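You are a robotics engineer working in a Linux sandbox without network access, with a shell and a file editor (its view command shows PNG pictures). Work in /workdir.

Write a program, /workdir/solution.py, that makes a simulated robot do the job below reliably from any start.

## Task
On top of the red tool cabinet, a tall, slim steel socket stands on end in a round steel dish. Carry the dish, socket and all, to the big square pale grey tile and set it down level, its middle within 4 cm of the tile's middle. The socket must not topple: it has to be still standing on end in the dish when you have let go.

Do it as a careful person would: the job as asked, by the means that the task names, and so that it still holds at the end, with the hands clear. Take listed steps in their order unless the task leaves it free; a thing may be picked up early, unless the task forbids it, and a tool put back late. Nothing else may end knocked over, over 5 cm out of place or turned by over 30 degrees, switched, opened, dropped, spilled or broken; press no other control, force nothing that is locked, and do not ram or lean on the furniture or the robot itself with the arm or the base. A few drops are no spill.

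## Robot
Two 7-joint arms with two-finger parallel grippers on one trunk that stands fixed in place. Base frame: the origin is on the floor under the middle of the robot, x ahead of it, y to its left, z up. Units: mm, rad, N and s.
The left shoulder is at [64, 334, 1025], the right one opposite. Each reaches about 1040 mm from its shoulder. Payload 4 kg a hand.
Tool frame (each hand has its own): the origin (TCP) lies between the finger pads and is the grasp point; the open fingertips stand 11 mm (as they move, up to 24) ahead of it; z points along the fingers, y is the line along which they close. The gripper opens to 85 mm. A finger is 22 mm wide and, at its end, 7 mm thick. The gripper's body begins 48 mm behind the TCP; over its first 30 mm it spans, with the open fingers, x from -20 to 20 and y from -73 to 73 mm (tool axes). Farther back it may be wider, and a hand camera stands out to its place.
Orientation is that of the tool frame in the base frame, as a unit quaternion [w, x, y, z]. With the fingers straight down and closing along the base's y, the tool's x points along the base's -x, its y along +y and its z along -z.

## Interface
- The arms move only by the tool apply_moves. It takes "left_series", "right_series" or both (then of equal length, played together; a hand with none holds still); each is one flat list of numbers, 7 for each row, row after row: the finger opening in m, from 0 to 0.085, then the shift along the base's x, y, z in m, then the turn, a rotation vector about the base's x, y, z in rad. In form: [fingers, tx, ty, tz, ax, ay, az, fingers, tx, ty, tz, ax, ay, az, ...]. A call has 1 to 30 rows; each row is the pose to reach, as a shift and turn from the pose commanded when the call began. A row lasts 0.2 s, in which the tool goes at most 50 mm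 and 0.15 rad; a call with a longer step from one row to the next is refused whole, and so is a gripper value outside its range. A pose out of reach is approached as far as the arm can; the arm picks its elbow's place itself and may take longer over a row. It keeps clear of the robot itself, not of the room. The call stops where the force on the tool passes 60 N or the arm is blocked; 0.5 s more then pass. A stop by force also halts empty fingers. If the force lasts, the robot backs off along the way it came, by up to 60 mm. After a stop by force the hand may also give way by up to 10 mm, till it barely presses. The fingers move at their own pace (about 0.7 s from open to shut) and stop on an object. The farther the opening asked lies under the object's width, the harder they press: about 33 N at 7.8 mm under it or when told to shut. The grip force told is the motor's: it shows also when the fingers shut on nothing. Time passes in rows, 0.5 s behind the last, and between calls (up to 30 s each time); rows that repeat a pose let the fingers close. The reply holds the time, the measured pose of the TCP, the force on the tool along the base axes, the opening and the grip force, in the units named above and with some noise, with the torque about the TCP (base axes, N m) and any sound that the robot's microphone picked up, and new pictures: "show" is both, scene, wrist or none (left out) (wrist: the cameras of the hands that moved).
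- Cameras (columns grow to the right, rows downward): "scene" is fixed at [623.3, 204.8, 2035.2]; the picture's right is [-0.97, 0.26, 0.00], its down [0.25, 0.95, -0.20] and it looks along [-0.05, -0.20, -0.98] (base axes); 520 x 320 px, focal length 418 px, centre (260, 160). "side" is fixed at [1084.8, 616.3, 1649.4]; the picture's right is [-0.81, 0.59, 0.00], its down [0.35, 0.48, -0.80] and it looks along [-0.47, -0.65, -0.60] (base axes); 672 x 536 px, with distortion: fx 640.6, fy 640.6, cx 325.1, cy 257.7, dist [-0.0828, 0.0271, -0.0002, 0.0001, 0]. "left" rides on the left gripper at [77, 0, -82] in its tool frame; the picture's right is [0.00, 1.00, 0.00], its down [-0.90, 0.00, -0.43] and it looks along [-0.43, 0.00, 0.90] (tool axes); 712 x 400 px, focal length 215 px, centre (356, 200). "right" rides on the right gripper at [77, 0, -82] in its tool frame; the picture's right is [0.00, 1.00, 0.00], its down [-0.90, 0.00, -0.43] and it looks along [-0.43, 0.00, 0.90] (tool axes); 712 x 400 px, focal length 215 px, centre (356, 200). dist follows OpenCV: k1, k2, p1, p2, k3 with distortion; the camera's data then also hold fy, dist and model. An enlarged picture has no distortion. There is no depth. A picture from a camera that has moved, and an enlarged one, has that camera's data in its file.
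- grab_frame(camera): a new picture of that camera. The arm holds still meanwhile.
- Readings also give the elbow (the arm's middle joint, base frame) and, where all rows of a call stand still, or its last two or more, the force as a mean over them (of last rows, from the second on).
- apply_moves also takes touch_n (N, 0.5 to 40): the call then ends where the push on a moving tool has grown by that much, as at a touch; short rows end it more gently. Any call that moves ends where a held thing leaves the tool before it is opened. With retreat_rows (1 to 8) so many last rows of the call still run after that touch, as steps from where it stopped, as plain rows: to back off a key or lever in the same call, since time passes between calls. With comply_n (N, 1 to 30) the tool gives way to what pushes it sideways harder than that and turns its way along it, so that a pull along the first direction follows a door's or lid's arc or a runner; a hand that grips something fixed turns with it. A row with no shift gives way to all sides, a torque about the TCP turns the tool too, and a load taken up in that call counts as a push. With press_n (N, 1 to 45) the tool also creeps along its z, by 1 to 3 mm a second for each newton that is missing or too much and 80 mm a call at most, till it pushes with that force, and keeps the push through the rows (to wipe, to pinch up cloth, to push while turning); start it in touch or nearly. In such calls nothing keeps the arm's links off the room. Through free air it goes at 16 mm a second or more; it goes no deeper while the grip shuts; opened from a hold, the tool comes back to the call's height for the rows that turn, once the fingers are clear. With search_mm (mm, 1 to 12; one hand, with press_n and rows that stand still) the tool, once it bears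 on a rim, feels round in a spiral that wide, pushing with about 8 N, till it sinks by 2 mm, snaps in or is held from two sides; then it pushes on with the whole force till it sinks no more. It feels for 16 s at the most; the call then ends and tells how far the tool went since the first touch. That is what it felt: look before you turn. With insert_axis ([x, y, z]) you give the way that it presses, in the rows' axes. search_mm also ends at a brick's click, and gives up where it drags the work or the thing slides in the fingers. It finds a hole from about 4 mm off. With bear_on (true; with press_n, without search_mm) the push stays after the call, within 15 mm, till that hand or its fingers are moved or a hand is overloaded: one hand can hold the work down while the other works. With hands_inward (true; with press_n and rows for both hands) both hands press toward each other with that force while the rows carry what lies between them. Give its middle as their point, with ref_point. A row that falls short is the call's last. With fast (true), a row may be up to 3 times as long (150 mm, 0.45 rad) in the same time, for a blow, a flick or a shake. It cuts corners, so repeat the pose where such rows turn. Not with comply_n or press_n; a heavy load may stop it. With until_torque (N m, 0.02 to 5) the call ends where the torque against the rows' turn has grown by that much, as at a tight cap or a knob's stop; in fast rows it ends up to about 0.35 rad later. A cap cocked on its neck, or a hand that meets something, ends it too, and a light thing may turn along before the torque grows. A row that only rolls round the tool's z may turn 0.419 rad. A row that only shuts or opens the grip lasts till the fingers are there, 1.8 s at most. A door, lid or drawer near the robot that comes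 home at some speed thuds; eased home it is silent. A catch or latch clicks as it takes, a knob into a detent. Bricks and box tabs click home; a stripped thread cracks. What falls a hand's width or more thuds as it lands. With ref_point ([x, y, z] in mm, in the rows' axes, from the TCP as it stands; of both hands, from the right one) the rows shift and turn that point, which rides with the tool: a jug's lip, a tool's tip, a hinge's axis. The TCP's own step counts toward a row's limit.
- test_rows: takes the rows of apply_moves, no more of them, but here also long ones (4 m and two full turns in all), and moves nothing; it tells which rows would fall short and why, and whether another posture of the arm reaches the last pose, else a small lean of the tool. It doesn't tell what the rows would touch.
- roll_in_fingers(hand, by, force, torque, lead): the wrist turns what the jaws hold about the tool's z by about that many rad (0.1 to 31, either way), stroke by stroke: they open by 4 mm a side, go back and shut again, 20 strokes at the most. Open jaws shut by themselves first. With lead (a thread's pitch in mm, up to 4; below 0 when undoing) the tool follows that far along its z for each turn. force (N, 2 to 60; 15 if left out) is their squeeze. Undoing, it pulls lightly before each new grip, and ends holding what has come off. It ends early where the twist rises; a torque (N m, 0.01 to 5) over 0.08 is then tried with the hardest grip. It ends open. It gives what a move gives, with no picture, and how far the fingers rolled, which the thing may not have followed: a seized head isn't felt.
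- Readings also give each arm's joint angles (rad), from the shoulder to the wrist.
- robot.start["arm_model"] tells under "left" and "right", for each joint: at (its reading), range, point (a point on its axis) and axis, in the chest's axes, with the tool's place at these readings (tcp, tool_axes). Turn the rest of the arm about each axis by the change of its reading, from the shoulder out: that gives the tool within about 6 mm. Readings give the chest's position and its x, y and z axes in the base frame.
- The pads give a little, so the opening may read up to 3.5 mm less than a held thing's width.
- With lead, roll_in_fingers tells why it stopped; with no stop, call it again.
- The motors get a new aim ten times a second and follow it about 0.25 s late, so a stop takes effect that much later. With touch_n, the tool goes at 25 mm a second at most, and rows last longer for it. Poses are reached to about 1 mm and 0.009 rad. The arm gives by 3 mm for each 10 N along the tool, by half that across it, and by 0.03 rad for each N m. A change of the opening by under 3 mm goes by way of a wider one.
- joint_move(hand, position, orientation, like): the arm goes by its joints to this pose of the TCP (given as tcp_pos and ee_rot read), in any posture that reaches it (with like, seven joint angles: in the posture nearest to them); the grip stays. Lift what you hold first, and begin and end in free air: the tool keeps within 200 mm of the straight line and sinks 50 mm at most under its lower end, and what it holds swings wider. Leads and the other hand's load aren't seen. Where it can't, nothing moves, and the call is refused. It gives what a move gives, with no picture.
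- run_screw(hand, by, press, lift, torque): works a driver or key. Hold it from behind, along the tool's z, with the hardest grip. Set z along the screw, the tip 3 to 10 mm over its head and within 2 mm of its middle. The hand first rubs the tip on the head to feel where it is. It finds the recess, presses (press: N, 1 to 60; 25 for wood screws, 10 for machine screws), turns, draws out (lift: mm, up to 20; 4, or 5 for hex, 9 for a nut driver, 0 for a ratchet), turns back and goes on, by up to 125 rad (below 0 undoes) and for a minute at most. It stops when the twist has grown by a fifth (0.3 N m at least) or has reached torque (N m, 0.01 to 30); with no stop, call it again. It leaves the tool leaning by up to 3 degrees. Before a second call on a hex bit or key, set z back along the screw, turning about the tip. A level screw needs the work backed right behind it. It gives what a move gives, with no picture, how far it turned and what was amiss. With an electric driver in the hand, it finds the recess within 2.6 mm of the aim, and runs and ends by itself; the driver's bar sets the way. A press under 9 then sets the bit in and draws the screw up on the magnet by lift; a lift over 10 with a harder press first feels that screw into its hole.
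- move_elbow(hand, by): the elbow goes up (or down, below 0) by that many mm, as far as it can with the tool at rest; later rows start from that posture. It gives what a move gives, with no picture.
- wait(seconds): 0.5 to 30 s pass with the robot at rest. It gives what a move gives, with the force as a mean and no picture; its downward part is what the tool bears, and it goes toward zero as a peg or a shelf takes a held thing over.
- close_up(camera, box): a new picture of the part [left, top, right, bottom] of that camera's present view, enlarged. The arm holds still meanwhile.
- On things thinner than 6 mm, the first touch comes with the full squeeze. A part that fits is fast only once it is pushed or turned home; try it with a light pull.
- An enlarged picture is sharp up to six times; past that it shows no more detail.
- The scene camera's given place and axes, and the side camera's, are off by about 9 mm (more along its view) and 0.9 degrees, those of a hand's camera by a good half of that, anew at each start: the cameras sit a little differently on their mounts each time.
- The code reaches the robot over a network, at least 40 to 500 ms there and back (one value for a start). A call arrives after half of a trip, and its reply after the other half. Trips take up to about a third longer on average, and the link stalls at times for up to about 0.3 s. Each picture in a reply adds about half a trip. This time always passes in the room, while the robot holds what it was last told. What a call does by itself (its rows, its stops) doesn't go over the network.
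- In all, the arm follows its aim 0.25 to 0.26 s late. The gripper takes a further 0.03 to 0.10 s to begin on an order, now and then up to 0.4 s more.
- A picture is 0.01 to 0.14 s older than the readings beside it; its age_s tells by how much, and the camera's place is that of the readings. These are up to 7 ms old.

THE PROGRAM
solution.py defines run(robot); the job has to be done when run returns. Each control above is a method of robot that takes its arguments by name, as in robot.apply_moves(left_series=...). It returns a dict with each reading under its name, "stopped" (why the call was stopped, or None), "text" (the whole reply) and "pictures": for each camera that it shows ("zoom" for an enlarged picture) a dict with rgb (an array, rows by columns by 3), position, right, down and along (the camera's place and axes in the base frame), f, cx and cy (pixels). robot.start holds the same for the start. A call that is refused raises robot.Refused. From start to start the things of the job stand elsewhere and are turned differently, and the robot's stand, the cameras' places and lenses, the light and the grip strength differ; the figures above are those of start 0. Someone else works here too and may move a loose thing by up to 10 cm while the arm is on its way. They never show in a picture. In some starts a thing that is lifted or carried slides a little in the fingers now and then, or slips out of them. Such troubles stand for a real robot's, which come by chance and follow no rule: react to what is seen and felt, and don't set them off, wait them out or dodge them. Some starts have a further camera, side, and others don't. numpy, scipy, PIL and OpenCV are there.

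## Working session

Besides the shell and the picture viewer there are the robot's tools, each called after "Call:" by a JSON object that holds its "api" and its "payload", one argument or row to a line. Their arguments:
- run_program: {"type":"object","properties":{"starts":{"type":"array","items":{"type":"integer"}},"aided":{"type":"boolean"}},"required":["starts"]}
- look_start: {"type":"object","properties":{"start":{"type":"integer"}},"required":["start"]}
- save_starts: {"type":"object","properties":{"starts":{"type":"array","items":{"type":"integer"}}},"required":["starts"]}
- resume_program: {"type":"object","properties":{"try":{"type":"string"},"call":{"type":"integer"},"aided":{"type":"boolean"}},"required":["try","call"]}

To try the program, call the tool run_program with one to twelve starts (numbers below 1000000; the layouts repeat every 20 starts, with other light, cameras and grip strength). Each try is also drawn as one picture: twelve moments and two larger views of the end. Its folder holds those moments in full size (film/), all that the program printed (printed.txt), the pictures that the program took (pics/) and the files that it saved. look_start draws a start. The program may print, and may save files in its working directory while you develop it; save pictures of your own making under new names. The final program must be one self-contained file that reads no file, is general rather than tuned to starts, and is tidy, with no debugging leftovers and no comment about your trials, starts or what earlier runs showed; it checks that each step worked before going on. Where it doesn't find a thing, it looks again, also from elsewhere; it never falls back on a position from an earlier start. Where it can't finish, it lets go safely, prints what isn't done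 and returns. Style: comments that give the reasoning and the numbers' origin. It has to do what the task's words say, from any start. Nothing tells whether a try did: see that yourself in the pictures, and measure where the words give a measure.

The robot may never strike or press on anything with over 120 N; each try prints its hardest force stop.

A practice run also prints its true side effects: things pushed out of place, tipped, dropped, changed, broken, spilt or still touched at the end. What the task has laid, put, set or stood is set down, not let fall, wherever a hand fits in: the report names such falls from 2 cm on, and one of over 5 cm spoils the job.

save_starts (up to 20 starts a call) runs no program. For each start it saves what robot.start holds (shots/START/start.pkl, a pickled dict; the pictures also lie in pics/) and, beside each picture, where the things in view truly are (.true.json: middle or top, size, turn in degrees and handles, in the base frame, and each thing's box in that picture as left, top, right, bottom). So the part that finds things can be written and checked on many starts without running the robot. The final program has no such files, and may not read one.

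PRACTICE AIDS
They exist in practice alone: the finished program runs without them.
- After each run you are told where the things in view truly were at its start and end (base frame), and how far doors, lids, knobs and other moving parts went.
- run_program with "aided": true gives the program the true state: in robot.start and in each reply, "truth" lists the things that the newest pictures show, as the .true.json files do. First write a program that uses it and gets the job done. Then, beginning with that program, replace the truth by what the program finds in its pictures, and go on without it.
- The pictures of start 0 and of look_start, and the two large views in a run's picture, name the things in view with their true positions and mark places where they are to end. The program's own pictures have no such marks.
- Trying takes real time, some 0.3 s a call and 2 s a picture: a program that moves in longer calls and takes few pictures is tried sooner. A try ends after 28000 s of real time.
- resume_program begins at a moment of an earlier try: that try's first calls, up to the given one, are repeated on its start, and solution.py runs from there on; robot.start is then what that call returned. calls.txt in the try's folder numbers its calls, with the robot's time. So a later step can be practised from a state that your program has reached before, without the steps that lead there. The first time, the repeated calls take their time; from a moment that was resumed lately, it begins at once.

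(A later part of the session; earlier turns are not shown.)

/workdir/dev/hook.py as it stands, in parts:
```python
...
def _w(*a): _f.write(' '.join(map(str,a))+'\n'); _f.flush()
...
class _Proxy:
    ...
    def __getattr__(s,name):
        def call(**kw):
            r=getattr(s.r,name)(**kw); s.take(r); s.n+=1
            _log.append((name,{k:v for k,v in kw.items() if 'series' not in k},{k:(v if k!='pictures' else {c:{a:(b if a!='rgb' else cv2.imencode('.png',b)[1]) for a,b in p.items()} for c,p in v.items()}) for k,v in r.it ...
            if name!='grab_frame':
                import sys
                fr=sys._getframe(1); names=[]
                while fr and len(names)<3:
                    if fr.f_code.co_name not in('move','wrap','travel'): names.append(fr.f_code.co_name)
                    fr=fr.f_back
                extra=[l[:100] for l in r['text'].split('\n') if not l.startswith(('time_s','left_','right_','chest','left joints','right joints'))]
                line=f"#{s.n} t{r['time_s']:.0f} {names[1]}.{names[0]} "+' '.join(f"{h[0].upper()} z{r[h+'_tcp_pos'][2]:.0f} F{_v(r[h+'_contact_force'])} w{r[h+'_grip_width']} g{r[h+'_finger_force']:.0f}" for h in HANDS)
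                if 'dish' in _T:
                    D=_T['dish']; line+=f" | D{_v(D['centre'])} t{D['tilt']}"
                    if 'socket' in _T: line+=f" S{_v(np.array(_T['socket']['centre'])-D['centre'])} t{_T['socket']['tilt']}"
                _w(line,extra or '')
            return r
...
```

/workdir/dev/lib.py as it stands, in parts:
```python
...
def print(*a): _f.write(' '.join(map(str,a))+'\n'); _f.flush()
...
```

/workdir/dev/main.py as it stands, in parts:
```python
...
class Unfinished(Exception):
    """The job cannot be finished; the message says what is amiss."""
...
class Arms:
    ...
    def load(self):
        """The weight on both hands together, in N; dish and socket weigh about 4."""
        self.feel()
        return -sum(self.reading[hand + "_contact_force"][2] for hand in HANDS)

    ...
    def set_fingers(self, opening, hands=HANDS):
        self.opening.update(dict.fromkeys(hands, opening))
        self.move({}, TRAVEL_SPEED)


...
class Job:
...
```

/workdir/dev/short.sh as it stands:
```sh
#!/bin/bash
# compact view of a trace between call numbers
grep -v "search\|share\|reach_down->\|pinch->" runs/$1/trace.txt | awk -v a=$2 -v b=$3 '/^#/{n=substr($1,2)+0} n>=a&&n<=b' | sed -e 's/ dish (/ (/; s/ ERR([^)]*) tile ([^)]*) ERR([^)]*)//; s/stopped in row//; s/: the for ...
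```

```bash
cd /workdir && python dev/sum3.py 014; python - <<'E'
import pickle,glob,numpy as np,re
np.set_printoptions(precision=2,suppress=True,linewidth=250)
for d in sorted(glob.glob('runs/014_start*')):
    L=[x for x in pickle.load(open(d+'/log.pkl','rb')) if x[0]!='mounts']
    M=[(i+1,r) for i,(n,kw,r) in enumerate(L) if n=='apply_moves']
    q=np.array([r['left_joint angles'] for i,r in M]); p=np.array([r['right_joint angles'] for i,r in M])
    T=open(d+'/trace.txt').read()
    print(d[5:],'L j1',q[:,0].min(),q[:,0].max(),'j2min',q[:,1].min(),'R j1',p[:,0].min(),p[:,0].max(),'j2min',p[:,1].min(),re.findall(r'calibrate->.*?ERR(\S+)',T))
    last=None
    for i,(n,kw,r) in enumerate(L):
        for t in r.get('truth',[]):
            if 'tile' in t['name']:
                if last is not None and np.abs(np.array(t['centre'])-last).max()>1: print('   tile moved at',i+1,n,last,t['centre'],r.get('right_tcp_pos'),r.get('left_tcp_pos'))
                last=np.array(t['centre'])
E
```

```text
start22 SC0.47 G..........I | pinchcalls 3 share 0.71 maxtilt 5 mouth ['0.69'] err 2.3 tile 3 St5 S(0,0,30)
start33 SC0.30 G...........I | pinchcalls 3 share 0.65 maxtilt 3 mouth ['0.66'] err 1.9 tile 3 St3 S(0,0,30)
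start44 SC0.34 G.[flat] G...........I | pinchcalls 6 share 0.72 maxtilt 7 mouth ['0.62'] err 2.5 tile 5 St6 S(2,1,30)
start52 SC0.23 G..........I | pinchcalls 5 share 0.73 maxtilt 3 mouth ['0.60'] err 1.1 tile 2 St3 S(0,0,30)
start54 SC0.23 G.t.........I | pinchcalls 3 share 0.64 maxtilt 1 mouth ['0.63'] err 1.5 tile 3 St1 S(0,0,30)
start56 SC0.26 G........I | pinchcalls 3 share 0.69 maxtilt 2 mouth ['0.66'] err 2.1 tile 2 St2 S(1,0,30)
start59 SC0.26 G..........I | pinchcalls 3 share 0.78 maxtilt 4 mouth ['0.68'] err 2.3 tile 2 St3 S(0,0,30)
start60 SC0.28 G......[flat]. G..x...I | pinchcalls 6 share 0.71 maxtilt 4 mouth ['0.62'] err 1.7 tile 5 St5 S(0,0,30)
start61 SC0.21 G..........I | pinchcalls 3 share 0.64 maxtilt 4 mouth ['0.68'] err 1.8 tile 4 St3 S(0,0,30)
start62 SC0.22 G...........I | pinchcalls 3 share 0.72 maxtilt 3 mouth ['0.58'] err 1.6 tile 4 St3 S(0,0,30)
start63 SC0.25 G..........I | pinchcalls 3 share 0.70 maxtilt 5 mouth ['0.61'] err 1.5 tile 3 St6 S(0,0,30)
start64 SC0.21 G........I | pinchcalls 3 share 0.76 maxtilt 2 mouth ['0.58'] err 1.8 tile 1 St2 S(2,0,30)
014_start22 L j1 0.291 1.384 j2min 0.0 R j1 -0.85 1.243 j2min 0.021 ['(-0.3,0.2,-0.7)']
014_start33 L j1 -0.627 0.792 j2min 0.038 R j1 -0.188 1.63 j2min 0.026 ['(-0.5,-0.2,0.2)']
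014_start44 L j1 -0.129 1.557 j2min 0.007 R j1 -0.031 1.581 j2min 0.024 ['(-0.5,-0.7,-0.0)']
   tile moved at 25 apply_moves [733.  14. 964.] [700.0, -80.0, 964.0] [617.6, 203.3, 1005.4] [645.0, 351.6, 1006.5]
014_start52 L j1 0.002 1.101 j2min 0.017 R j1 -0.223 1.756 j2min 0.028 ['(-0.5,-0.4,-0.3)']
014_start54 L j1 -0.012 1.07 j2min 0.021 R j1 -0.225 1.566 j2min 0.024 ['(-0.5,-0.3,0.0)']
014_start56 L j1 0.531 1.548 j2min -0.003 R j1 -0.115 1.724 j2min 0.026 ['(0.8,-0.0,0.6)']
014_start59 L j1 -0.108 1.21 j2min 0.03 R j1 -0.164 1.993 j2min 0.016 ['(-0.3,-0.5,0.0)']
014_start60 L j1 -0.824 0.791 j2min 0.035 R j1 -0.03 1.569 j2min 0.026 ['(-0.3,-0.0,-0.4)']
014_start61 L j1 0.152 1.199 j2min 0.016 R j1 -0.202 0.696 j2min 0.023 ['(0.1,-0.4,0.6)']
014_start62 L j1 0.045 1.342 j2min 0.005 R j1 -0.684 1.25 j2min 0.023 ['(-0.2,-0.0,0.9)']
014_start63 L j1 -0.035 1.115 j2min 0.023 R j1 -0.337 1.621 j2min 0.024 ['(-0.4,-0.2,0.4)']
014_start64 L j1 0.101 1.302 j2min 0.003 R j1 0.286 1.682 j2min 0.021 ['(0.1,0.4,0.0)']
```

```bash
cd /workdir && dev/short.sh 014_start44 25 47; echo; dev/short.sh 014_start63 29 41;  echo; dev/short.sh 014_start22 29 38
```

```text
#25 t54 grip.reach_down L z1006 F(0,0,1) w26.2 g0 R z1005 F(0,-0,1) w26.1 g0 | D(630,278,981) t0 S(0,0,30) t0 
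   see_dish->True (630.3,277.8,1002.5) tilt(0.0,0.0)
#28 t56 reach_down.set_fingers L z1007 F(0,0,0) w12.5 g0 R z1006 F(-0,-1,0) w12.3 g0 | D(630,278,981) t0 S(0,0,30) t0 
#29 t57 grip.reach_down L z1002 F(0,-0,0) w12.5 g0 R z1004 F(-1,1,-0) w12.5 g0 | D(630,278,981) t0 S(0,0,30) t0 
#30 t58 pinch.set_fingers L z1002 F(0,-2,0) w9.2 g0 R z1004 F(-1,2,2) w8.6 g1 | D(630,278,981) t0 S(0,0,30) t0 
#31 t60 pinch.set_fingers L z1004 F(-1,-2,0) w6.3 g2 R z1004 F(0,3,2) w7.2 g2 | D(630,278,981) t0 S(0,0,30) t0 
#32 t61 pinch.set_fingers L z1004 F(-3,-3,2) w3.2 g22 R z1004 F(2,5,1) w5.2 g24 | D(630,277,981) t0 S(1,0,30) t0 
#33 t64 carry.move_dish L z1024 F(-0,2,2) w3.2 g22 R z1022 F(-1,-2,-5) w5.2 g25 | D(631,272,991) t6 S(1,4,30) t6 
   see_tile->True (631.3,274.5,1013.2) tilt(-6.2,2.1) depth(-19.0,0.1)
#36 t67 carry.feel L z1023 F(-0,2,1) w3.2 g22 R z1022 F(-0,-2,-4) w5.5 g25 | D(631,272,991) t6 S(1,4,30) t6 
   nearest_flat_place->(631,275) (631.3,274.5,1013.2) tilt(-6.2,2.1)
#37 t69 let_go.move_dish L z1027 F(-0,3,0) w3.2 g21 R z1010 F(0,-3,-5) w5.5 g25 | D(632,275,987) t0 S(0,1,30) t0 
#38 t70 load.feel L z1027 F(0,4,1) w3.2 g21 R z1010 F(0,-3,-5) w5.5 g24 | D(632,275,987) t0 S(0,1,30) t0 
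#39 t71 let_go.move_dish L z1026 F(-0,3,0) w3.2 g22 R z1008 F(0,-4,-4) w5.5 g24 | D(632,275,985) t0 S(0,1,30) t0 
#40 t72 load.feel L z1026 F(0,3,0) w3.2 g22 R z1008 F(1,-4,-6) w5.5 g24 | D(632,275,985) t0 S(0,0,30) t0 
#41 t73 let_go.move_dish L z1024 F(0,3,1) w3.2 g21 R z1006 F(-0,-4,-5) w5.5 g26 | D(632,275,983) t0 S(0,1,30) t0 
#42 t74 load.feel L z1024 F(0,2,1) w3.2 g22 R z1006 F(-0,-3,-4) w5.5 g24 | D(632,275,983) t0 S(0,1,30) t0 
#43 t75 let_go.move_dish L z1022 F(0,4,1) w3.2 g21 R z1004 F(0,-3,-5) w5.5 g24 | D(632,275,981) t0 S(0,0,30) t0 
#44 t77 load.feel L z1022 F(-0,4,1) w3.2 g22 R z1004 F(0,-4,-4) w5.5 g24 | D(632,275,981) t0 S(0,0,30) t0 
#45 t78 let_go.move_dish L z1022 F(0,3,4) w3.2 g22 R z1004 F(-0,-3,-4) w5.5 g24 | D(632,275,981) t0 S(0,0,30) t0 
#46 t79 load.feel L z1022 F(1,4,4) w3.2 g21 R z1004 F(-0,-3,-4) w5.5 g25 | D(632,275,981) t0 S(0,0,30) t0 
#47 t80 let_go.move_dish L z1022 F(-1,2,7) w3.2 g22 R z1004 F(0,-4,-2) w5.5 g25 | D(632,275,981) t0 S(0,0,30) t0 

#29 t63 grip.reach_down L z1004 F(-0,0,-0) w11.6 g0 R z1004 F(-1,0,1) w11.7 g0 | D(653,180,981) t0 S(0,0,30) t0 
#30 t64 pinch.set_fingers L z1004 F(-0,-1,1) w9.1 g1 R z1004 F(-1,2,1) w9.6 g1 | D(653,180,981) t0 S(0,0,30) t0 
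#31 t66 pinch.set_fingers L z1004 F(0,-3,1) w6.5 g1 R z1005 F(0,4,2) w6.4 g2 | D(654,179,981) t0 S(0,0,30) t0 
#32 t68 pinch.set_fingers L z1005 F(1,-2,2) w5.8 g39 R z1006 F(-2,2,3) w4.0 g36 | D(654,180,981) t0 S(0,0,30) t0 
#33 t69 carry.move_dish L z1013 F(2,-3,-3) w5.8 g39 R z1013 F(-2,4,-1) w4.0 g37 | D(653,179,989) t1 S(1,1,30) t1 
   see_tile->True (653.5,179.1,1010.9) tilt(-0.1,1.1) depth(-2.1,-2.3)
#36 t72 carry.feel L z1013 F(2,-3,-3) w5.8 g38 R z1013 F(-1,2,-1) w4.0 g37 | D(653,179,989) t1 S(1,1,30) t1 
#37 t74 carry.move_dish L z1018 F(3,-3,-3) w5.8 g39 R z1018 F(-2,2,-1) w4.0 g37 | D(653,180,994) t1 S(1,0,30) t1 
   see_tile->True (653.6,179.6,1015.5) tilt(-0.1,1.2) depth(-2.3,-2.6)
#40 t77 carry.feel L z1018 F(2,-2,-3) w5.8 g39 R z1018 F(-1,2,-1) w4.0 g36 | D(653,180,994) t1 S(1,0,30) t1 
#41 t80 carry.move_dish L z1019 F(3,-3,-4) w5.8 g39 R z1019 F(-3,3,-2) w4.0 g36 | D(660,136,995) t2 S(1,0,30) t2 
   see_tile->True (660.8,135.4,1017.0) tilt(0.1,1.6) depth(-1.4,-2.0)

#29 t59 grip.reach_down L z1004 F(0,-1,2) w12.5 g1 R z1003 F(0,1,-0) w11.6 g0 | D(536,130,981) t0 S(0,0,30) t0 
#30 t60 pinch.set_fingers L z1003 F(0,-4,3) w10.4 g2 R z1004 F(-1,2,0) w9.9 g1 | D(536,130,981) t0 S(0,0,30) t0 
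#31 t62 pinch.set_fingers L z1004 F(1,-6,2) w6.7 g2 R z1003 F(-1,3,-0) w7.2 g2 | D(536,130,981) t0 S(0,0,30) t0 
#32 t63 pinch.set_fingers L z1004 F(-1,-5,2) w6.7 g22 R z1004 F(0,4,1) w7.0 g22 | D(536,130,981) t0 S(0,0,30) t0 
#33 t65 carry.move_dish L z1012 F(0,-4,-2) w6.6 g22 R z1012 F(-1,5,-1) w6.4 g21 | D(535,131,990) t1 S(0,0,30) t1 
   see_tile->True (535.4,131.4,1011.1) tilt(-0.8,0.7) depth(-1.7,-0.4)
#36 t67 carry.feel L z1012 F(0,-5,-2) w6.6 g23 R z1013 F(-0,5,-3) w6.4 g21 | D(535,131,990) t1 S(0,0,30) t1 
#37 t70 carry.move_dish L z1015 F(-0,-5,-3) w6.6 g22 R z1016 F(1,5,-2) w6.4 g22 | D(550,88,993) t1 S(1,0,30) t1 
   see_tile->True (551.2,88.7,1014.6) tilt(-0.6,1.3) depth(-1.3,-0.3)
```

```bash
cd /workdir && grep -n "t[5-6] S" runs/014_start63/trace.txt runs/014_start22/trace.txt | cut -c1-190; cat > dev/hook2.py <<'E'

# ======== fault injection (dev only)
_SC={(707,230):('dish',70,0),(590,130):('dish',-60,40),(536,130):('dish',25,-12),(653,180):('dish',0,14),(630,278):('dish',-95,20),
     (598,180):('open',('left','right'),3),(733,180):('open',('left','right'),5),(699,180):('open',('right',),4),(660,130):('open',('left',),4),
     (610,180):('open',('right',),6),(684,180):('early',80,50),(630,176):('fail',4)}
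_st={'n':0,'blind':0}
def _sc():
    if 'sc' not in _st: _st['sc']=_SC.get(tuple(int(round(x)) for x in _T['dish']['centre'][:2]),('none',)); _w('SCENARIO',_st['sc'])
    return _st['sc']
_cal=Job.calibrate
def _c(self):
    _cal(self); s=_sc()
    if s[0] in('dish','early'): self.dish=self.dish+(s[1],s[2],0,0,0); _st['blind']=2*(s[0]=='dish')
Job.calibrate=_c
_sd=Job.see_dish
def _s(self,views):
    if _st['blind']: _st['blind']-=1; return True
    return _sd(self,views)
Job.see_dish=_s
_md=Job.move_dish
def move_dish(self,*a,**k):
    r=_md(self,*a,**k); s=_sc(); _st['n']+=1
    if s[0]=='open' and _st['n']==s[2]:
        _w('INJECT'); self.arms.set_fingers(22,s[1]); self.arms.set_fingers(0,s[1])
    if s[0]=='fail' and _st['n']==s[1]: raise Unfinished('injected')
    return r
Job.move_dish=move_dish
E
sed -i "s/not in('move','wrap','travel')/not in('move','wrap','travel','_c','_s') and not(names and names[-1]==fr.f_code.co_name)/" dev/hook.py
cat dev/main.py dev/hook.py dev/hook2.py > solution.py; python -c "import ast;ast.parse(open('/workdir/solution.py').read())"
```

```text
runs/014_start63/trace.txt:68:#57 t103 carry.move_dish L z1028 F(3,-3,-3) w5.5 g39 R z1029 F(-2,3,-2) w3.4 g35 | D(681,3,1004) t6 S(3,0,30) t6 
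runs/014_start63/trace.txt:71:#60 t107 carry.feel L z1028 F(3,-3,-3) w5.5 g39 R z1029 F(-3,3,0) w3.4 g36 | D(681,3,1005) t6 S(3,0,29) t6 
runs/014_start22/trace.txt:52:#41 t76 carry.move_dish L z1017 F(-2,-3,-0) w5.7 g20 R z1016 F(2,3,-3) w6.0 g22 | D(566,45,993) t5 S(3,0,30) t5 
runs/014_start22/trace.txt:55:#44 t79 carry.feel L z1017 F(-1,-4,-0) w5.7 g21 R z1016 F(1,4,-4) w6.0 g21 | D(566,45,993) t5 S(3,0,30) t5 
```

Call:
{"api": "run_program", "payload": {
  "starts": [60,61,62,63,64,65,66,67,68,69,70,71],
  "aided": true
}}

```text
start 60: the program ran to its end; ended at 141 s after 103 calls; force stops 0; side effects: none; picture: runs/015_start60/film.png
truly, at the start (base frame, mm): steel parts dish middle [707.0, 230.0, 981.0], turned -90.0 degrees; glazed floor tile middle [740.0, -80.0, 964.0], turned 119.0 degrees; vice screw bar middle [365.0, 740.0, 986.0], turned to 0.0 degrees (shut 0.0, open 200.0); vice jaw middle [440.0, 740.0, 1010.0], slid to 0.0 (shut 0.0, open 80.0)
truly, at the end (base frame, mm): steel parts dish middle [742.0, -79.0, 990.0], turned -90.0 degrees; glazed floor tile middle [740.0, -80.0, 964.0], turned 119.0 degrees; deep socket middle [742.0, -79.0, 1020.0], turned -90.0 degrees; top tool cabinet drawer middle [644.0, 0.0, 852.0], slid to 0.0 (shut 0.0, open 375.0); wood offcut middle [927.0, 200.0, 970.0], turned -90.0 degrees
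truly, parts that move: vice screw bar turns from 0 (shut) to 200 (open) degrees: 0 at the start, 0 to 0 on the way, 0 at the end; vice jaw slides from 0 (shut) to 80 (open) mm: 0 at the start, 0 to 0 on the way, 0 at the end; top tool cabinet drawer slides from 0 (shut) to 375 (open) mm: 0 at the start, 0 to 0 on the way, 0 at the end; second tool cabinet drawer slides from 0 (shut) to 375 (open) mm: 0 at the start, 0 to 0 on the way, 0 at the end; third tool cabinet drawer slides from 0 (shut) to 375 (open) mm: 0 at the start, 0 to 0 on the way, 0 at the end
The dish stands 2 mm from the tile's middle, with the socket on end.

start 61: the program ran to its end; ended at 155 s after 96 calls; force stops 0; side effects: none; picture: runs/015_start61/film.png
truly, at the start (base frame, mm): steel parts dish middle [590.0, 130.0, 981.0], turned -90.0 degrees; glazed floor tile middle [696.0, -170.0, 964.0], turned 54.0 degrees; deep socket middle [590.0, 130.0, 1011.0], turned -90.0 degrees
truly, at the end (base frame, mm): steel parts dish middle [696.0, -168.0, 990.0], turned -89.0 degrees; glazed floor tile middle [696.0, -170.0, 964.0], turned 54.0 degrees; deep socket middle [696.0, -168.0, 1020.0], turned -89.0 degrees; top tool cabinet drawer middle [594.0, -100.0, 852.0], slid to 0.0 (shut 0.0, open 375.0); wood offcut middle [810.0, 100.0, 970.0], turned -90.0 degrees
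truly, parts that move: top tool cabinet drawer slides from 0 (shut) to 375 (open) mm: 0 at the start, 0 to 0 on the way, 0 at the end; second tool cabinet drawer slides from 0 (shut) to 375 (open) mm: 0 at the start, 0 to 0 on the way, 0 at the end; vice jaw slides from 0 (shut) to 80 (open) mm: 0 at the start, 0 to 0 on the way, 0 at the end; vice screw bar turns from 0 (shut) to 200 (open) degrees: 0 at the start, 0 to 0 on the way, 0 at the end
The dish stands 2 mm from the tile's middle, with the socket on end.

start 62: the program ran to its end; ended at 131 s after 102 calls; force stops 0; side effects: none; picture: runs/015_start62/film.png
truly, at the start (base frame, mm): steel parts dish middle [536.0, 130.0, 981.0], turned -90.0 degrees; glazed floor tile middle [653.0, -197.0, 964.0], turned 34.0 degrees; deep socket middle [536.0, 130.0, 1011.0], turned -90.0 degrees; top tool cabinet drawer middle [544.0, -100.0, 852.0], slid to 0.0 (shut 0.0, open 375.0)
truly, at the end (base frame, mm): steel parts dish middle [652.0, -197.0, 990.0], turned -86.0 degrees; glazed floor tile middle [653.0, -197.0, 964.0], turned 34.0 degrees; deep socket middle [652.0, -197.0, 1020.0], turned -87.0 degrees; top tool cabinet drawer middle [544.0, -100.0, 852.0], slid to 0.0 (shut 0.0, open 375.0); wood offcut middle [756.0, 100.0, 970.0], turned -90.0 degrees
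truly, parts that move: top tool cabinet drawer slides from 0 (shut) to 375 (open) mm: 0 at the start, 0 to 0 on the way, 0 at the end; vice jaw slides from 0 (shut) to 80 (open) mm: 0 at the start, 0 to 0 on the way, 0 at the end; vice screw bar turns from 0 (shut) to 200 (open) degrees: 0 at the start, 0 to 0 on the way, 0 at the end; second tool cabinet drawer slides from 0 (shut) to 375 (open) mm: 0 at the start, 0 to 0 on the way, 0 at the end
The dish stands 1 mm from the tile's middle, with the socket on end.

start 63: the program ran to its end; ended at 160 s after 102 calls; force stops 0; side effects: none; picture: runs/015_start63/film.png
truly, at the start (base frame, mm): steel parts dish middle [653.0, 180.0, 981.0], turned -90.0 degrees; glazed floor tile middle [704.0, -117.0, 964.0], turned -98.0 degrees; deep socket middle [653.0, 180.0, 1011.0], turned -90.0 degrees
truly, at the end (base frame, mm): steel parts dish middle [702.0, -118.0, 990.0], turned -93.0 degrees; glazed floor tile middle [704.0, -117.0, 964.0], turned -98.0 degrees; deep socket middle [703.0, -118.0, 1020.0], turned -92.0 degrees; top tool cabinet drawer middle [644.0, -50.0, 852.0], slid to 0.0 (shut 0.0, open 375.0); wood offcut middle [873.0, 150.0, 970.0], turned -90.0 degrees
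truly, parts that move: top tool cabinet drawer slides from 0 (shut) to 375 (open) mm: 0 at the start, 0 to 0 on the way, 0 at the end; vice jaw slides from 0 (shut) to 80 (open) mm: 0 at the start, 0 to 0 on the way, 0 at the end; vice screw bar turns from 0 (shut) to 200 (open) degrees: 0 at the start, 0 to 0 on the way, 0 at the end; second tool cabinet drawer slides from 0 (shut) to 375 (open) mm: 0 at the start, 0 to 0 on the way, 0 at the end
The dish stands 3 mm from the tile's middle, with the socket on end.

start 64: the program ran to its end; ended at 172 s after 98 calls; force stops 0; side effects: none; picture: runs/015_start64/film.png
truly, at the start (base frame, mm): steel parts dish middle [630.0, 278.0, 981.0], turned -90.0 degrees; glazed floor tile middle [733.0, 14.0, 964.0], turned -8.0 degrees; deep socket middle [630.0, 278.0, 1011.0], turned -90.0 degrees; top tool cabinet drawer middle [594.0, 0.0, 852.0], slid to 0.0 (shut 0.0, open 375.0)
truly, at the end (base frame, mm): steel parts dish middle [732.0, 13.0, 990.0], turned -90.0 degrees; glazed floor tile middle [733.0, 14.0, 964.0], turned -8.0 degrees; deep socket middle [732.0, 13.0, 1020.0], turned -90.0 degrees; wood offcut middle [850.0, 248.0, 970.0], turned -90.0 degrees; top tool cabinet drawer middle [594.0, 0.0, 852.0], slid to 0.0 (shut 0.0, open 375.0)
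truly, parts that move: top tool cabinet drawer slides from 0 (shut) to 375 (open) mm: 0 at the start, 0 to 0 on the way, 0 at the end; vice jaw slides from 0 (shut) to 80 (open) mm: 0 at the start, 0 to 0 on the way, 0 at the end; second tool cabinet drawer slides from 0 (shut) to 375 (open) mm: 0 at the start, 0 to 0 on the way, 0 at the end; vice screw bar turns from 0 (shut) to 200 (open) degrees: 0 at the start, 0 to 0 on the way, 0 at the end
The dish stands 1 mm from the tile's middle, with the socket on end.

start 65: the program ran to its end; ended at 200 s after 145 calls; force stops 0; side effects: none; picture: runs/015_start65/film.png
truly, at the start (base frame, mm): steel parts dish middle [598.0, 180.0, 981.0], turned -90.0 degrees; glazed floor tile middle [638.0, -210.0, 964.0], turned -90.0 degrees; vice jaw middle [390.0, 690.0, 1010.0], slid to 0.0 (shut 0.0, open 80.0); vice screw bar middle [315.0, 690.0, 986.0], turned to 0.0 degrees (shut 0.0, open 200.0)
truly, at the end (base frame, mm): steel parts dish middle [638.0, -210.0, 990.0], turned -91.0 degrees; glazed floor tile middle [638.0, -210.0, 964.0], turned -90.0 degrees; deep socket middle [644.0, -216.0, 1020.0], turned -91.0 degrees; top tool cabinet drawer middle [594.0, -50.0, 852.0], slid to 0.0 (shut 0.0, open 375.0)
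truly, parts that move: vice jaw slides from 0 (shut) to 80 (open) mm: 0 at the start, 0 to 0 on the way, 0 at the end; vice screw bar turns from 0 (shut) to 200 (open) degrees: 0 at the start, 0 to 0 on the way, 0 at the end; top tool cabinet drawer slides from 0 (shut) to 375 (open) mm: 0 at the start, 0 to 0 on the way, 0 at the end; second tool cabinet drawer slides from 0 (shut) to 375 (open) mm: 0 at the start, 0 to 0 on the way, 0 at the end
The dish stands 0 mm from the tile's middle, with the socket on end.

start 66: the program ran to its end; ended at 180 s after 121 calls; force stops 0; side effects: none; picture: runs/015_start66/film.png
truly, at the start (base frame, mm): steel parts dish middle [733.0, 180.0, 981.0], turned -90.0 degrees; glazed floor tile middle [743.0, -179.0, 964.0], turned -103.0 degrees; vice screw bar middle [365.0, 690.0, 986.0], turned to 0.0 degrees (shut 0.0, open 200.0); vice jaw middle [440.0, 690.0, 1010.0], slid to 0.0 (shut 0.0, open 80.0)
truly, at the end (base frame, mm): steel parts dish middle [742.0, -177.0, 990.0], turned -87.0 degrees; glazed floor tile middle [743.0, -179.0, 964.0], turned -103.0 degrees; deep socket middle [742.0, -177.0, 1020.0], turned -85.0 degrees; top tool cabinet drawer middle [644.0, -50.0, 852.0], slid to 0.0 (shut 0.0, open 375.0)
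truly, parts that move: vice screw bar turns from 0 (shut) to 200 (open) degrees: 0 at the start, 0 to 0 on the way, 0 at the end; vice jaw slides from 0 (shut) to 80 (open) mm: 0 at the start, 0 to 0 on the way, 0 at the end; top tool cabinet drawer slides from 0 (shut) to 375 (open) mm: 0 at the start, 0 to 0 on the way, 0 at the end
The dish stands 1 mm from the tile's middle, with the socket on end.

start 67: the program ran to its end; ended at 119 s after 87 calls; force stops 0; side effects: none; picture: runs/015_start67/film.png
truly, at the start (base frame, mm): steel parts dish middle [699.0, 180.0, 981.0], turned -90.0 degrees; glazed floor tile middle [720.0, -132.0, 964.0], turned 176.0 degrees; vice screw bar middle [365.0, 690.0, 986.0], turned to 0.0 degrees (shut 0.0, open 200.0); vice jaw middle [440.0, 690.0, 1010.0], slid to 0.0 (shut 0.0, open 80.0)
truly, at the end (base frame, mm): steel parts dish middle [717.0, -131.0, 990.0], turned -89.0 degrees; glazed floor tile middle [720.0, -132.0, 964.0], turned 176.0 degrees; deep socket middle [718.0, -131.0, 1020.0], turned -89.0 degrees; top tool cabinet drawer middle [644.0, -50.0, 852.0], slid to 0.0 (shut 0.0, open 375.0); wood offcut middle [919.0, 150.0, 970.0], turned -90.0 degrees
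truly, parts that move: vice screw bar turns from 0 (shut) to 200 (open) degrees: 0 at the start, 0 to 0 on the way, 0 at the end; vice jaw slides from 0 (shut) to 80 (open) mm: 0 at the start, 0 to 0 on the way, 0 at the end; top tool cabinet drawer slides from 0 (shut) to 375 (open) mm: 0 at the start, 0 to 0 on the way, 0 at the end
The dish stands 2 mm from the tile's middle, with the socket on end.

start 68: the program ran to its end; ended at 129 s after 89 calls; force stops 0; side effects: none; picture: runs/015_start68/film.png
truly, at the start (base frame, mm): steel parts dish middle [660.0, 130.0, 981.0], turned -90.0 degrees; glazed floor tile middle [662.0, -161.0, 964.0], turned -15.0 degrees; vice jaw middle [390.0, 640.0, 1010.0], slid to 0.0 (shut 0.0, open 80.0); vice screw bar middle [315.0, 640.0, 986.0], turned to 0.0 degrees (shut 0.0, open 200.0); top tool cabinet drawer middle [594.0, -100.0, 852.0], slid to 0.0 (shut 0.0, open 375.0)
truly, at the end (base frame, mm): steel parts dish middle [663.0, -162.0, 990.0], turned -92.0 degrees; glazed floor tile middle [662.0, -161.0, 964.0], turned -15.0 degrees; deep socket middle [662.0, -162.0, 1020.0], turned -92.0 degrees; top tool cabinet drawer middle [594.0, -100.0, 852.0], slid to 0.0 (shut 0.0, open 375.0)
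truly, parts that move: vice jaw slides from 0 (shut) to 80 (open) mm: 0 at the start, 0 to 0 on the way, 0 at the end; vice screw bar turns from 0 (shut) to 200 (open) degrees: 0 at the start, 0 to 0 on the way, 0 at the end; top tool cabinet drawer slides from 0 (shut) to 375 (open) mm: 0 at the start, 0 to 0 on the way, 0 at the end
The dish stands 1 mm from the tile's middle, with the socket on end.

start 69: the program ran to its end; ended at 141 s after 95 calls; force stops 0; side effects: none; picture: runs/015_start69/film.png
truly, at the start (base frame, mm): steel parts dish middle [610.0, 180.0, 981.0], turned -90.0 degrees; glazed floor tile middle [691.0, -226.0, 964.0], turned -178.0 degrees; vice jaw middle [340.0, 690.0, 1010.0], slid to 0.0 (shut 0.0, open 80.0); vice screw bar middle [265.0, 690.0, 986.0], turned to 0.0 degrees (shut 0.0, open 200.0); top tool cabinet drawer middle [544.0, -50.0, 852.0], slid to 0.0 (shut 0.0, open 375.0)
truly, at the end (base frame, mm): steel parts dish middle [690.0, -225.0, 990.0], turned -88.0 degrees; glazed floor tile middle [691.0, -226.0, 964.0], turned -178.0 degrees; deep socket middle [690.0, -225.0, 1020.0], turned -88.0 degrees; top tool cabinet drawer middle [544.0, -50.0, 852.0], slid to 0.0 (shut 0.0, open 375.0)
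truly, parts that move: vice jaw slides from 0 (shut) to 80 (open) mm: 0 at the start, 0 to 0 on the way, 0 at the end; vice screw bar turns from 0 (shut) to 200 (open) degrees: 0 at the start, 0 to 0 on the way, 0 at the end; top tool cabinet drawer slides from 0 (shut) to 375 (open) mm: 0 at the start, 0 to 0 on the way, 0 at the end
The dish stands 1 mm from the tile's middle, with the socket on end.

start 70: the program ran to its end; ended at 155 s after 100 calls; force stops 0; side effects: none; picture: runs/015_start70/film.png
truly, at the start (base frame, mm): steel parts dish middle [684.0, 180.0, 981.0], turned -90.0 degrees; glazed floor tile middle [705.0, -142.0, 964.0], turned 39.0 degrees; vice jaw middle [390.0, 690.0, 1010.0], slid to 0.0 (shut 0.0, open 80.0); vice screw bar middle [315.0, 690.0, 986.0], turned to 0.0 degrees (shut 0.0, open 200.0); top tool cabinet drawer middle [594.0, -50.0, 852.0], slid to 0.0 (shut 0.0, open 375.0)
truly, at the end (base frame, mm): steel parts dish middle [704.0, -142.0, 990.0], turned -89.0 degrees; glazed floor tile middle [705.0, -142.0, 964.0], turned 39.0 degrees; deep socket middle [705.0, -142.0, 1020.0], turned -89.0 degrees; top tool cabinet drawer middle [594.0, -50.0, 852.0], slid to 0.0 (shut 0.0, open 375.0); wood offcut middle [900.0, 150.0, 970.0], turned -90.0 degrees
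truly, parts that move: vice jaw slides from 0 (shut) to 80 (open) mm: 0 at the start, 0 to 0 on the way, 0 at the end; vice screw bar turns from 0 (shut) to 200 (open) degrees: 0 at the start, 0 to 0 on the way, 0 at the end; top tool cabinet drawer slides from 0 (shut) to 375 (open) mm: 0 at the start, 0 to 0 on the way, 0 at the end; second tool cabinet drawer slides from 0 (shut) to 375 (open) mm: 0 at the start, 0 to 0 on the way, 0 at the end; third tool cabinet drawer slides from 0 (shut) to 375 (open) mm: 0 at the start, 0 to 0 on the way, 0 at the end
The dish stands 1 mm from the tile's middle, with the socket on end.

start 71: the program ran to its end; ended at 97 s after 55 calls; force stops 0; side effects: none; picture: runs/015_start71/film.png
truly, at the start (base frame, mm): steel parts dish middle [630.0, 176.0, 981.0], turned -90.0 degrees; glazed floor tile middle [734.0, -214.0, 964.0], turned 104.0 degrees; vice jaw middle [390.0, 640.0, 1010.0], slid to 0.0 (shut 0.0, open 80.0); vice screw bar middle [315.0, 640.0, 986.0], turned to 0.0 degrees (shut 0.0, open 200.0)
truly, at the end (base frame, mm): steel parts dish middle [648.0, 109.0, 981.0], turned -90.0 degrees; glazed floor tile middle [734.0, -214.0, 964.0], turned 104.0 degrees; deep socket middle [648.0, 109.0, 1011.0], turned -90.0 degrees; wood offcut middle [850.0, 146.0, 970.0], turned -90.0 degrees; top tool cabinet drawer middle [594.0, -100.0, 852.0], slid to 0.0 (shut 0.0, open 375.0); second tool cabinet drawer middle [594.0, -100.0, 726.0], slid to 0.0 (shut 0.0, open 375.0); blue nail bar middle [847.0, 547.0, 954.0], turned 6.0 degrees
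truly, parts that move: vice jaw slides from 0 (shut) to 80 (open) mm: 0 at the start, 0 to 0 on the way, 0 at the end; vice screw bar turns from 0 (shut) to 200 (open) degrees: 0 at the start, 0 to 0 on the way, 0 at the end; top tool cabinet drawer slides from 0 (shut) to 375 (open) mm: 0 at the start, 0 to 0 on the way, 0 at the end; second tool cabinet drawer slides from 0 (shut) to 375 (open) mm: 0 at the start, 0 to 0 on the way, 0 at the end; third tool cabinet drawer slides from 0 (shut) to 375 (open) mm: 0 at the start, 0 to 0 on the way, 0 at the end
Not done: injected.
```

```bash
cd /workdir && python dev/sum3.py 015; dev/short.sh 015_start65 40 100 | grep -v "load.feel\|set_fingers" | head -60; grep -h "force on the tool" runs/015_start6[0-4]/trace.txt | cut -c1-170
```

```text
start60 SC0.23 r!dS G..........I | pinchcalls 3 share 0.42 maxtilt 4 mouth ['0.60'] err 69.8 tile 5 St4 S(0,0,30)
start61 SC0.22 r! G.........I | pinchcalls 3 share 0.64 maxtilt 3 mouth ['0.67'] err 60.0 tile 2 St3 S(0,0,30)
start62 SC0.26 r! G...x.......I | pinchcalls 3 share 0.71 maxtilt 3 mouth ['0.56'] err 25.0 tile 4 St3 S(0,0,30)
start63 SC0.25 r! G....x......I | pinchcalls 3 share 0.66 maxtilt 3 mouth ['0.62'] err 13.9 tile 3 St4 S(1,0,30)
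start64 SC0.23 r! G.........I | pinchcalls 3 share 0.70 maxtilt 3 mouth ['0.63'] err 95.0 tile 1 St3 S(0,0,30)
start65 SC0.19 G..x[flat] G.[flat] G.........I | pinchcalls 9 share 0.70 maxtilt 6 mouth ['0.64'] err 2.5 tile 4 St7 S(6,-6,30)
start66 SC0.24 G...x.[flat] G........I | pinchcalls 6 share 0.64 maxtilt 3 mouth ['0.72'] err 2.2 tile 5 St3 S(0,0,30)
start67 SC0.27 G..........I | pinchcalls 3 share 0.67 maxtilt 4 mouth ['0.55'] err 1.5 tile 3 St4 S(1,0,30)
start68 SC0.34 G..........I | pinchcalls 3 share 0.68 maxtilt 1 mouth ['0.57'] err 1.3 tile 4 St2 S(-1,0,30)
start69 SC0.22 G............I | pinchcalls 3 share 0.65 maxtilt 2 mouth ['0.69'] err 1.7 tile 18 St2 S(0,0,30)
start70 SC0.25 r! G...........I | pinchcalls 3 share 0.79 maxtilt 3 mouth ['0.56'] err 1.8 tile 3 St2 S(1,0,30)
start71 SC0.25 G..x. | pinchcalls 3 share 0.78 maxtilt 2 mouth [] err 1.4 tile 3 St3 S(0,0,30)
#40 t67 carry.feel L z1018 F(1,-4,-2) w6.0 g21 R z1016 F(-2,2,-3) w3.4 g18 | D(602,135,993) t1 S(1,0,30) t1 
#41 t70 carry.move_dish L z1017 F(-0,0,-4) w6.0 g21 R z1019 F(0,-2,0) w2.9 g17 | D(606,103,986) t7 S(8,-7,29) t7 [' 9 (left hand) touch
INJECT
   see_tile->True (606.2,99.4,1003.8) tilt(0.4,0.3) depth(-11.6,-15.3)
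#46 t75 carry.feel L z1016 F(-0,3,0) w5.2 g20 R z1019 F(0,-2,-0) w2.9 g18 | D(606,100,982) t1 S(6,-7,29) t1 
   nearest_flat_place->(606,99) (606.2,99.4,1003.8) tilt(0.4,0.3)
#47 t76 let_go.move_dish L z1016 F(1,3,1) w5.2 g20 R z1019 F(0,-3,1) w2.9 g17 | D(606,100,982) t1 S(6,-7,29) t1 
#52 t84 let_go.release L z1106 F(-0,-0,0) w25.6 g0 R z1105 F(1,1,-0) w25.8 g0 | D(606,100,981) t0 S(6,-7,30) t0 
#53 t85 grip.reach_down L z1107 F(0,0,1) w25.6 g0 R z1104 F(0,1,-0) w25.8 g0 | D(606,100,981) t0 S(6,-7,30) t0 
   see_dish->True (605.9,100.0,1003.1) tilt(0.0,0.0)
   see_tile->True (605.9,100.0,1003.1) tilt(0.0,0.0) depth(-103.9,-100.8)
#56 t87 grip.reach_down L z1053 F(0,-0,-1) w25.6 g0 R z1054 F(0,-0,0) w25.8 g0 | D(606,100,981) t0 S(6,-7,30) t0 
   see_dish->True (606.3,99.6,1003.1) tilt(0.0,0.0)
   see_tile->True (606.3,99.6,1003.1) tilt(0.0,0.0) depth(-50.2,-51.2)
#59 t92 grip.reach_down L z1007 F(0,0,-0) w25.6 g0 R z1006 F(0,1,1) w25.8 g0 | D(606,100,981) t0 S(6,-7,30) t0 
   see_dish->True (606.3,99.6,1003.1) tilt(0.0,0.0)
#63 t96 grip.reach_down L z1004 F(-0,0,0) w11.9 g0 R z1005 F(-2,1,2) w12.2 g1 | D(606,100,981) t0 S(6,-7,30) t0 
#67 t101 carry.move_dish L z1016 F(-1,0,-0) w3.9 g6 R z1014 F(1,0,-4) w6.1 g21 | D(610,96,984) t5 S(6,-4,31) t5 
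   see_tile->True (610.2,96.9,1006.9) tilt(-5.5,-0.2) depth(-15.8,0.2)
#70 t104 carry.feel L z1015 F(-2,2,-0) w3.3 g18 R z1015 F(2,-1,-4) w6.1 g21 | D(610,95,985) t5 S(6,-3,30) t5 
   nearest_flat_place->(610,97) (610.2,96.9,1006.9) tilt(-5.5,-0.2)
#71 t106 let_go.move_dish L z1023 F(0,2,0) w3.3 g18 R z1008 F(1,-2,-4) w6.1 g21 | D(608,98,985) t2 S(6,-6,30) t2 
#73 t108 let_go.move_dish L z1021 F(-1,2,-1) w3.3 g18 R z1006 F(0,-3,-4) w6.1 g22 | D(608,98,983) t2 S(6,-6,30) t2 
#75 t110 let_go.move_dish L z1020 F(-2,3,1) w3.3 g18 R z1005 F(1,-3,-2) w6.1 g21 | D(608,98,982) t2 S(7,-6,30) t2 
#77 t112 let_go.move_dish L z1020 F(-1,3,4) w3.3 g18 R z1005 F(0,-4,-2) w6.1 g21 | D(608,98,982) t1 S(6,-7,30) t1 
#82 t120 let_go.release L z1105 F(-0,-0,0) w26.0 g0 R z1104 F(-0,-0,-1) w25.8 g0 | D(608,98,981) t0 S(6,-6,30) t0 
#83 t121 grip.reach_down L z1105 F(0,-0,0) w26.0 g0 R z1104 F(0,0,0) w25.8 g0 | D(608,98,981) t0 S(6,-6,30) t0 
   see_dish->True (607.9,98.0,1003.1) tilt(0.0,0.0)
   see_tile->True (607.9,98.0,1003.1) tilt(0.0,0.0) depth(-102.2,-101.4)
#86 t124 grip.reach_down L z1053 F(1,2,0) w26.0 g0 R z1055 F(0,0,1) w25.8 g0 | D(608,98,981) t0 S(6,-6,30) t0 
   see_dish->True (608.2,97.8,1003.1) tilt(0.0,0.0)
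   see_tile->True (608.2,97.8,1003.1) tilt(0.0,0.0) depth(-49.8,-51.7)
#89 t128 grip.reach_down L z1007 F(0,0,0) w26.0 g0 R z1006 F(-1,-0,0) w25.8 g0 | D(608,98,981) t0 S(6,-6,30) t0 
   see_dish->True (608.3,98.1,1003.1) tilt(0.0,0.0)
#93 t132 grip.reach_down L z1004 F(0,-0,0) w12.1 g0 R z1005 F(0,-1,-0) w12.2 g0 | D(608,98,981) t0 S(6,-6,30) t0 
#97 t138 carry.move_dish L z1013 F(-1,-4,-2) w3.4 g19 R z1014 F(0,4,-2) w5.9 g21 | D(608,98,990) t1 S(6,-6,30) t1 
   see_tile->True (607.7,97.6,1011.8) tilt(-0.6,0.5) depth(-1.5,-1.4)
#100 t140 carry.feel L z1013 F(-1,-4,-4) w3.4 g18 R z1014 F(1,3,-1) w5.9 g21 | D(607,98,990) t1 S(7,-6,30) t1 
#25 t52 grip.reach_down L z1031 F(0,0,0) w25.6 g0 R z1032 F(-0,0,1) w25.9 g0 | D(590,130,981) t0 S(0,0,30) t0 ['stopped in row 7 (right hand): the force on the tool chang
#25 t45 grip.reach_down L z1019 F(-0,-0,0) w26.2 g0 R z1021 F(1,0,1) w26.3 g0 | D(536,130,981) t0 S(0,0,30) t0 ['stopped in row 9 (right hand): the force on the tool chan
#58 t81 carry.move_dish L z1017 F(-1,-3,-2) w5.1 g35 R z1020 F(0,4,-1) w5.8 g35 | D(568,46,993) t3 S(2,0,30) t3 ['stopped in row 10 (right hand): the force on the tool ch
#25 t52 grip.reach_down L z1028 F(-1,0,0) w25.5 g0 R z1030 F(0,-0,-0) w25.5 g0 | D(653,180,981) t0 S(0,0,30) t0 ['stopped in row 7 (right hand): the force on the tool cha
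#62 t102 carry.move_dish L z1029 F(3,-1,-2) w5.1 g38 R z1029 F(-2,1,0) w3.7 g36 | D(665,119,1003) t3 S(1,-1,30) t3 ['stopped in row 6 (left hand): the force on the tool c
```

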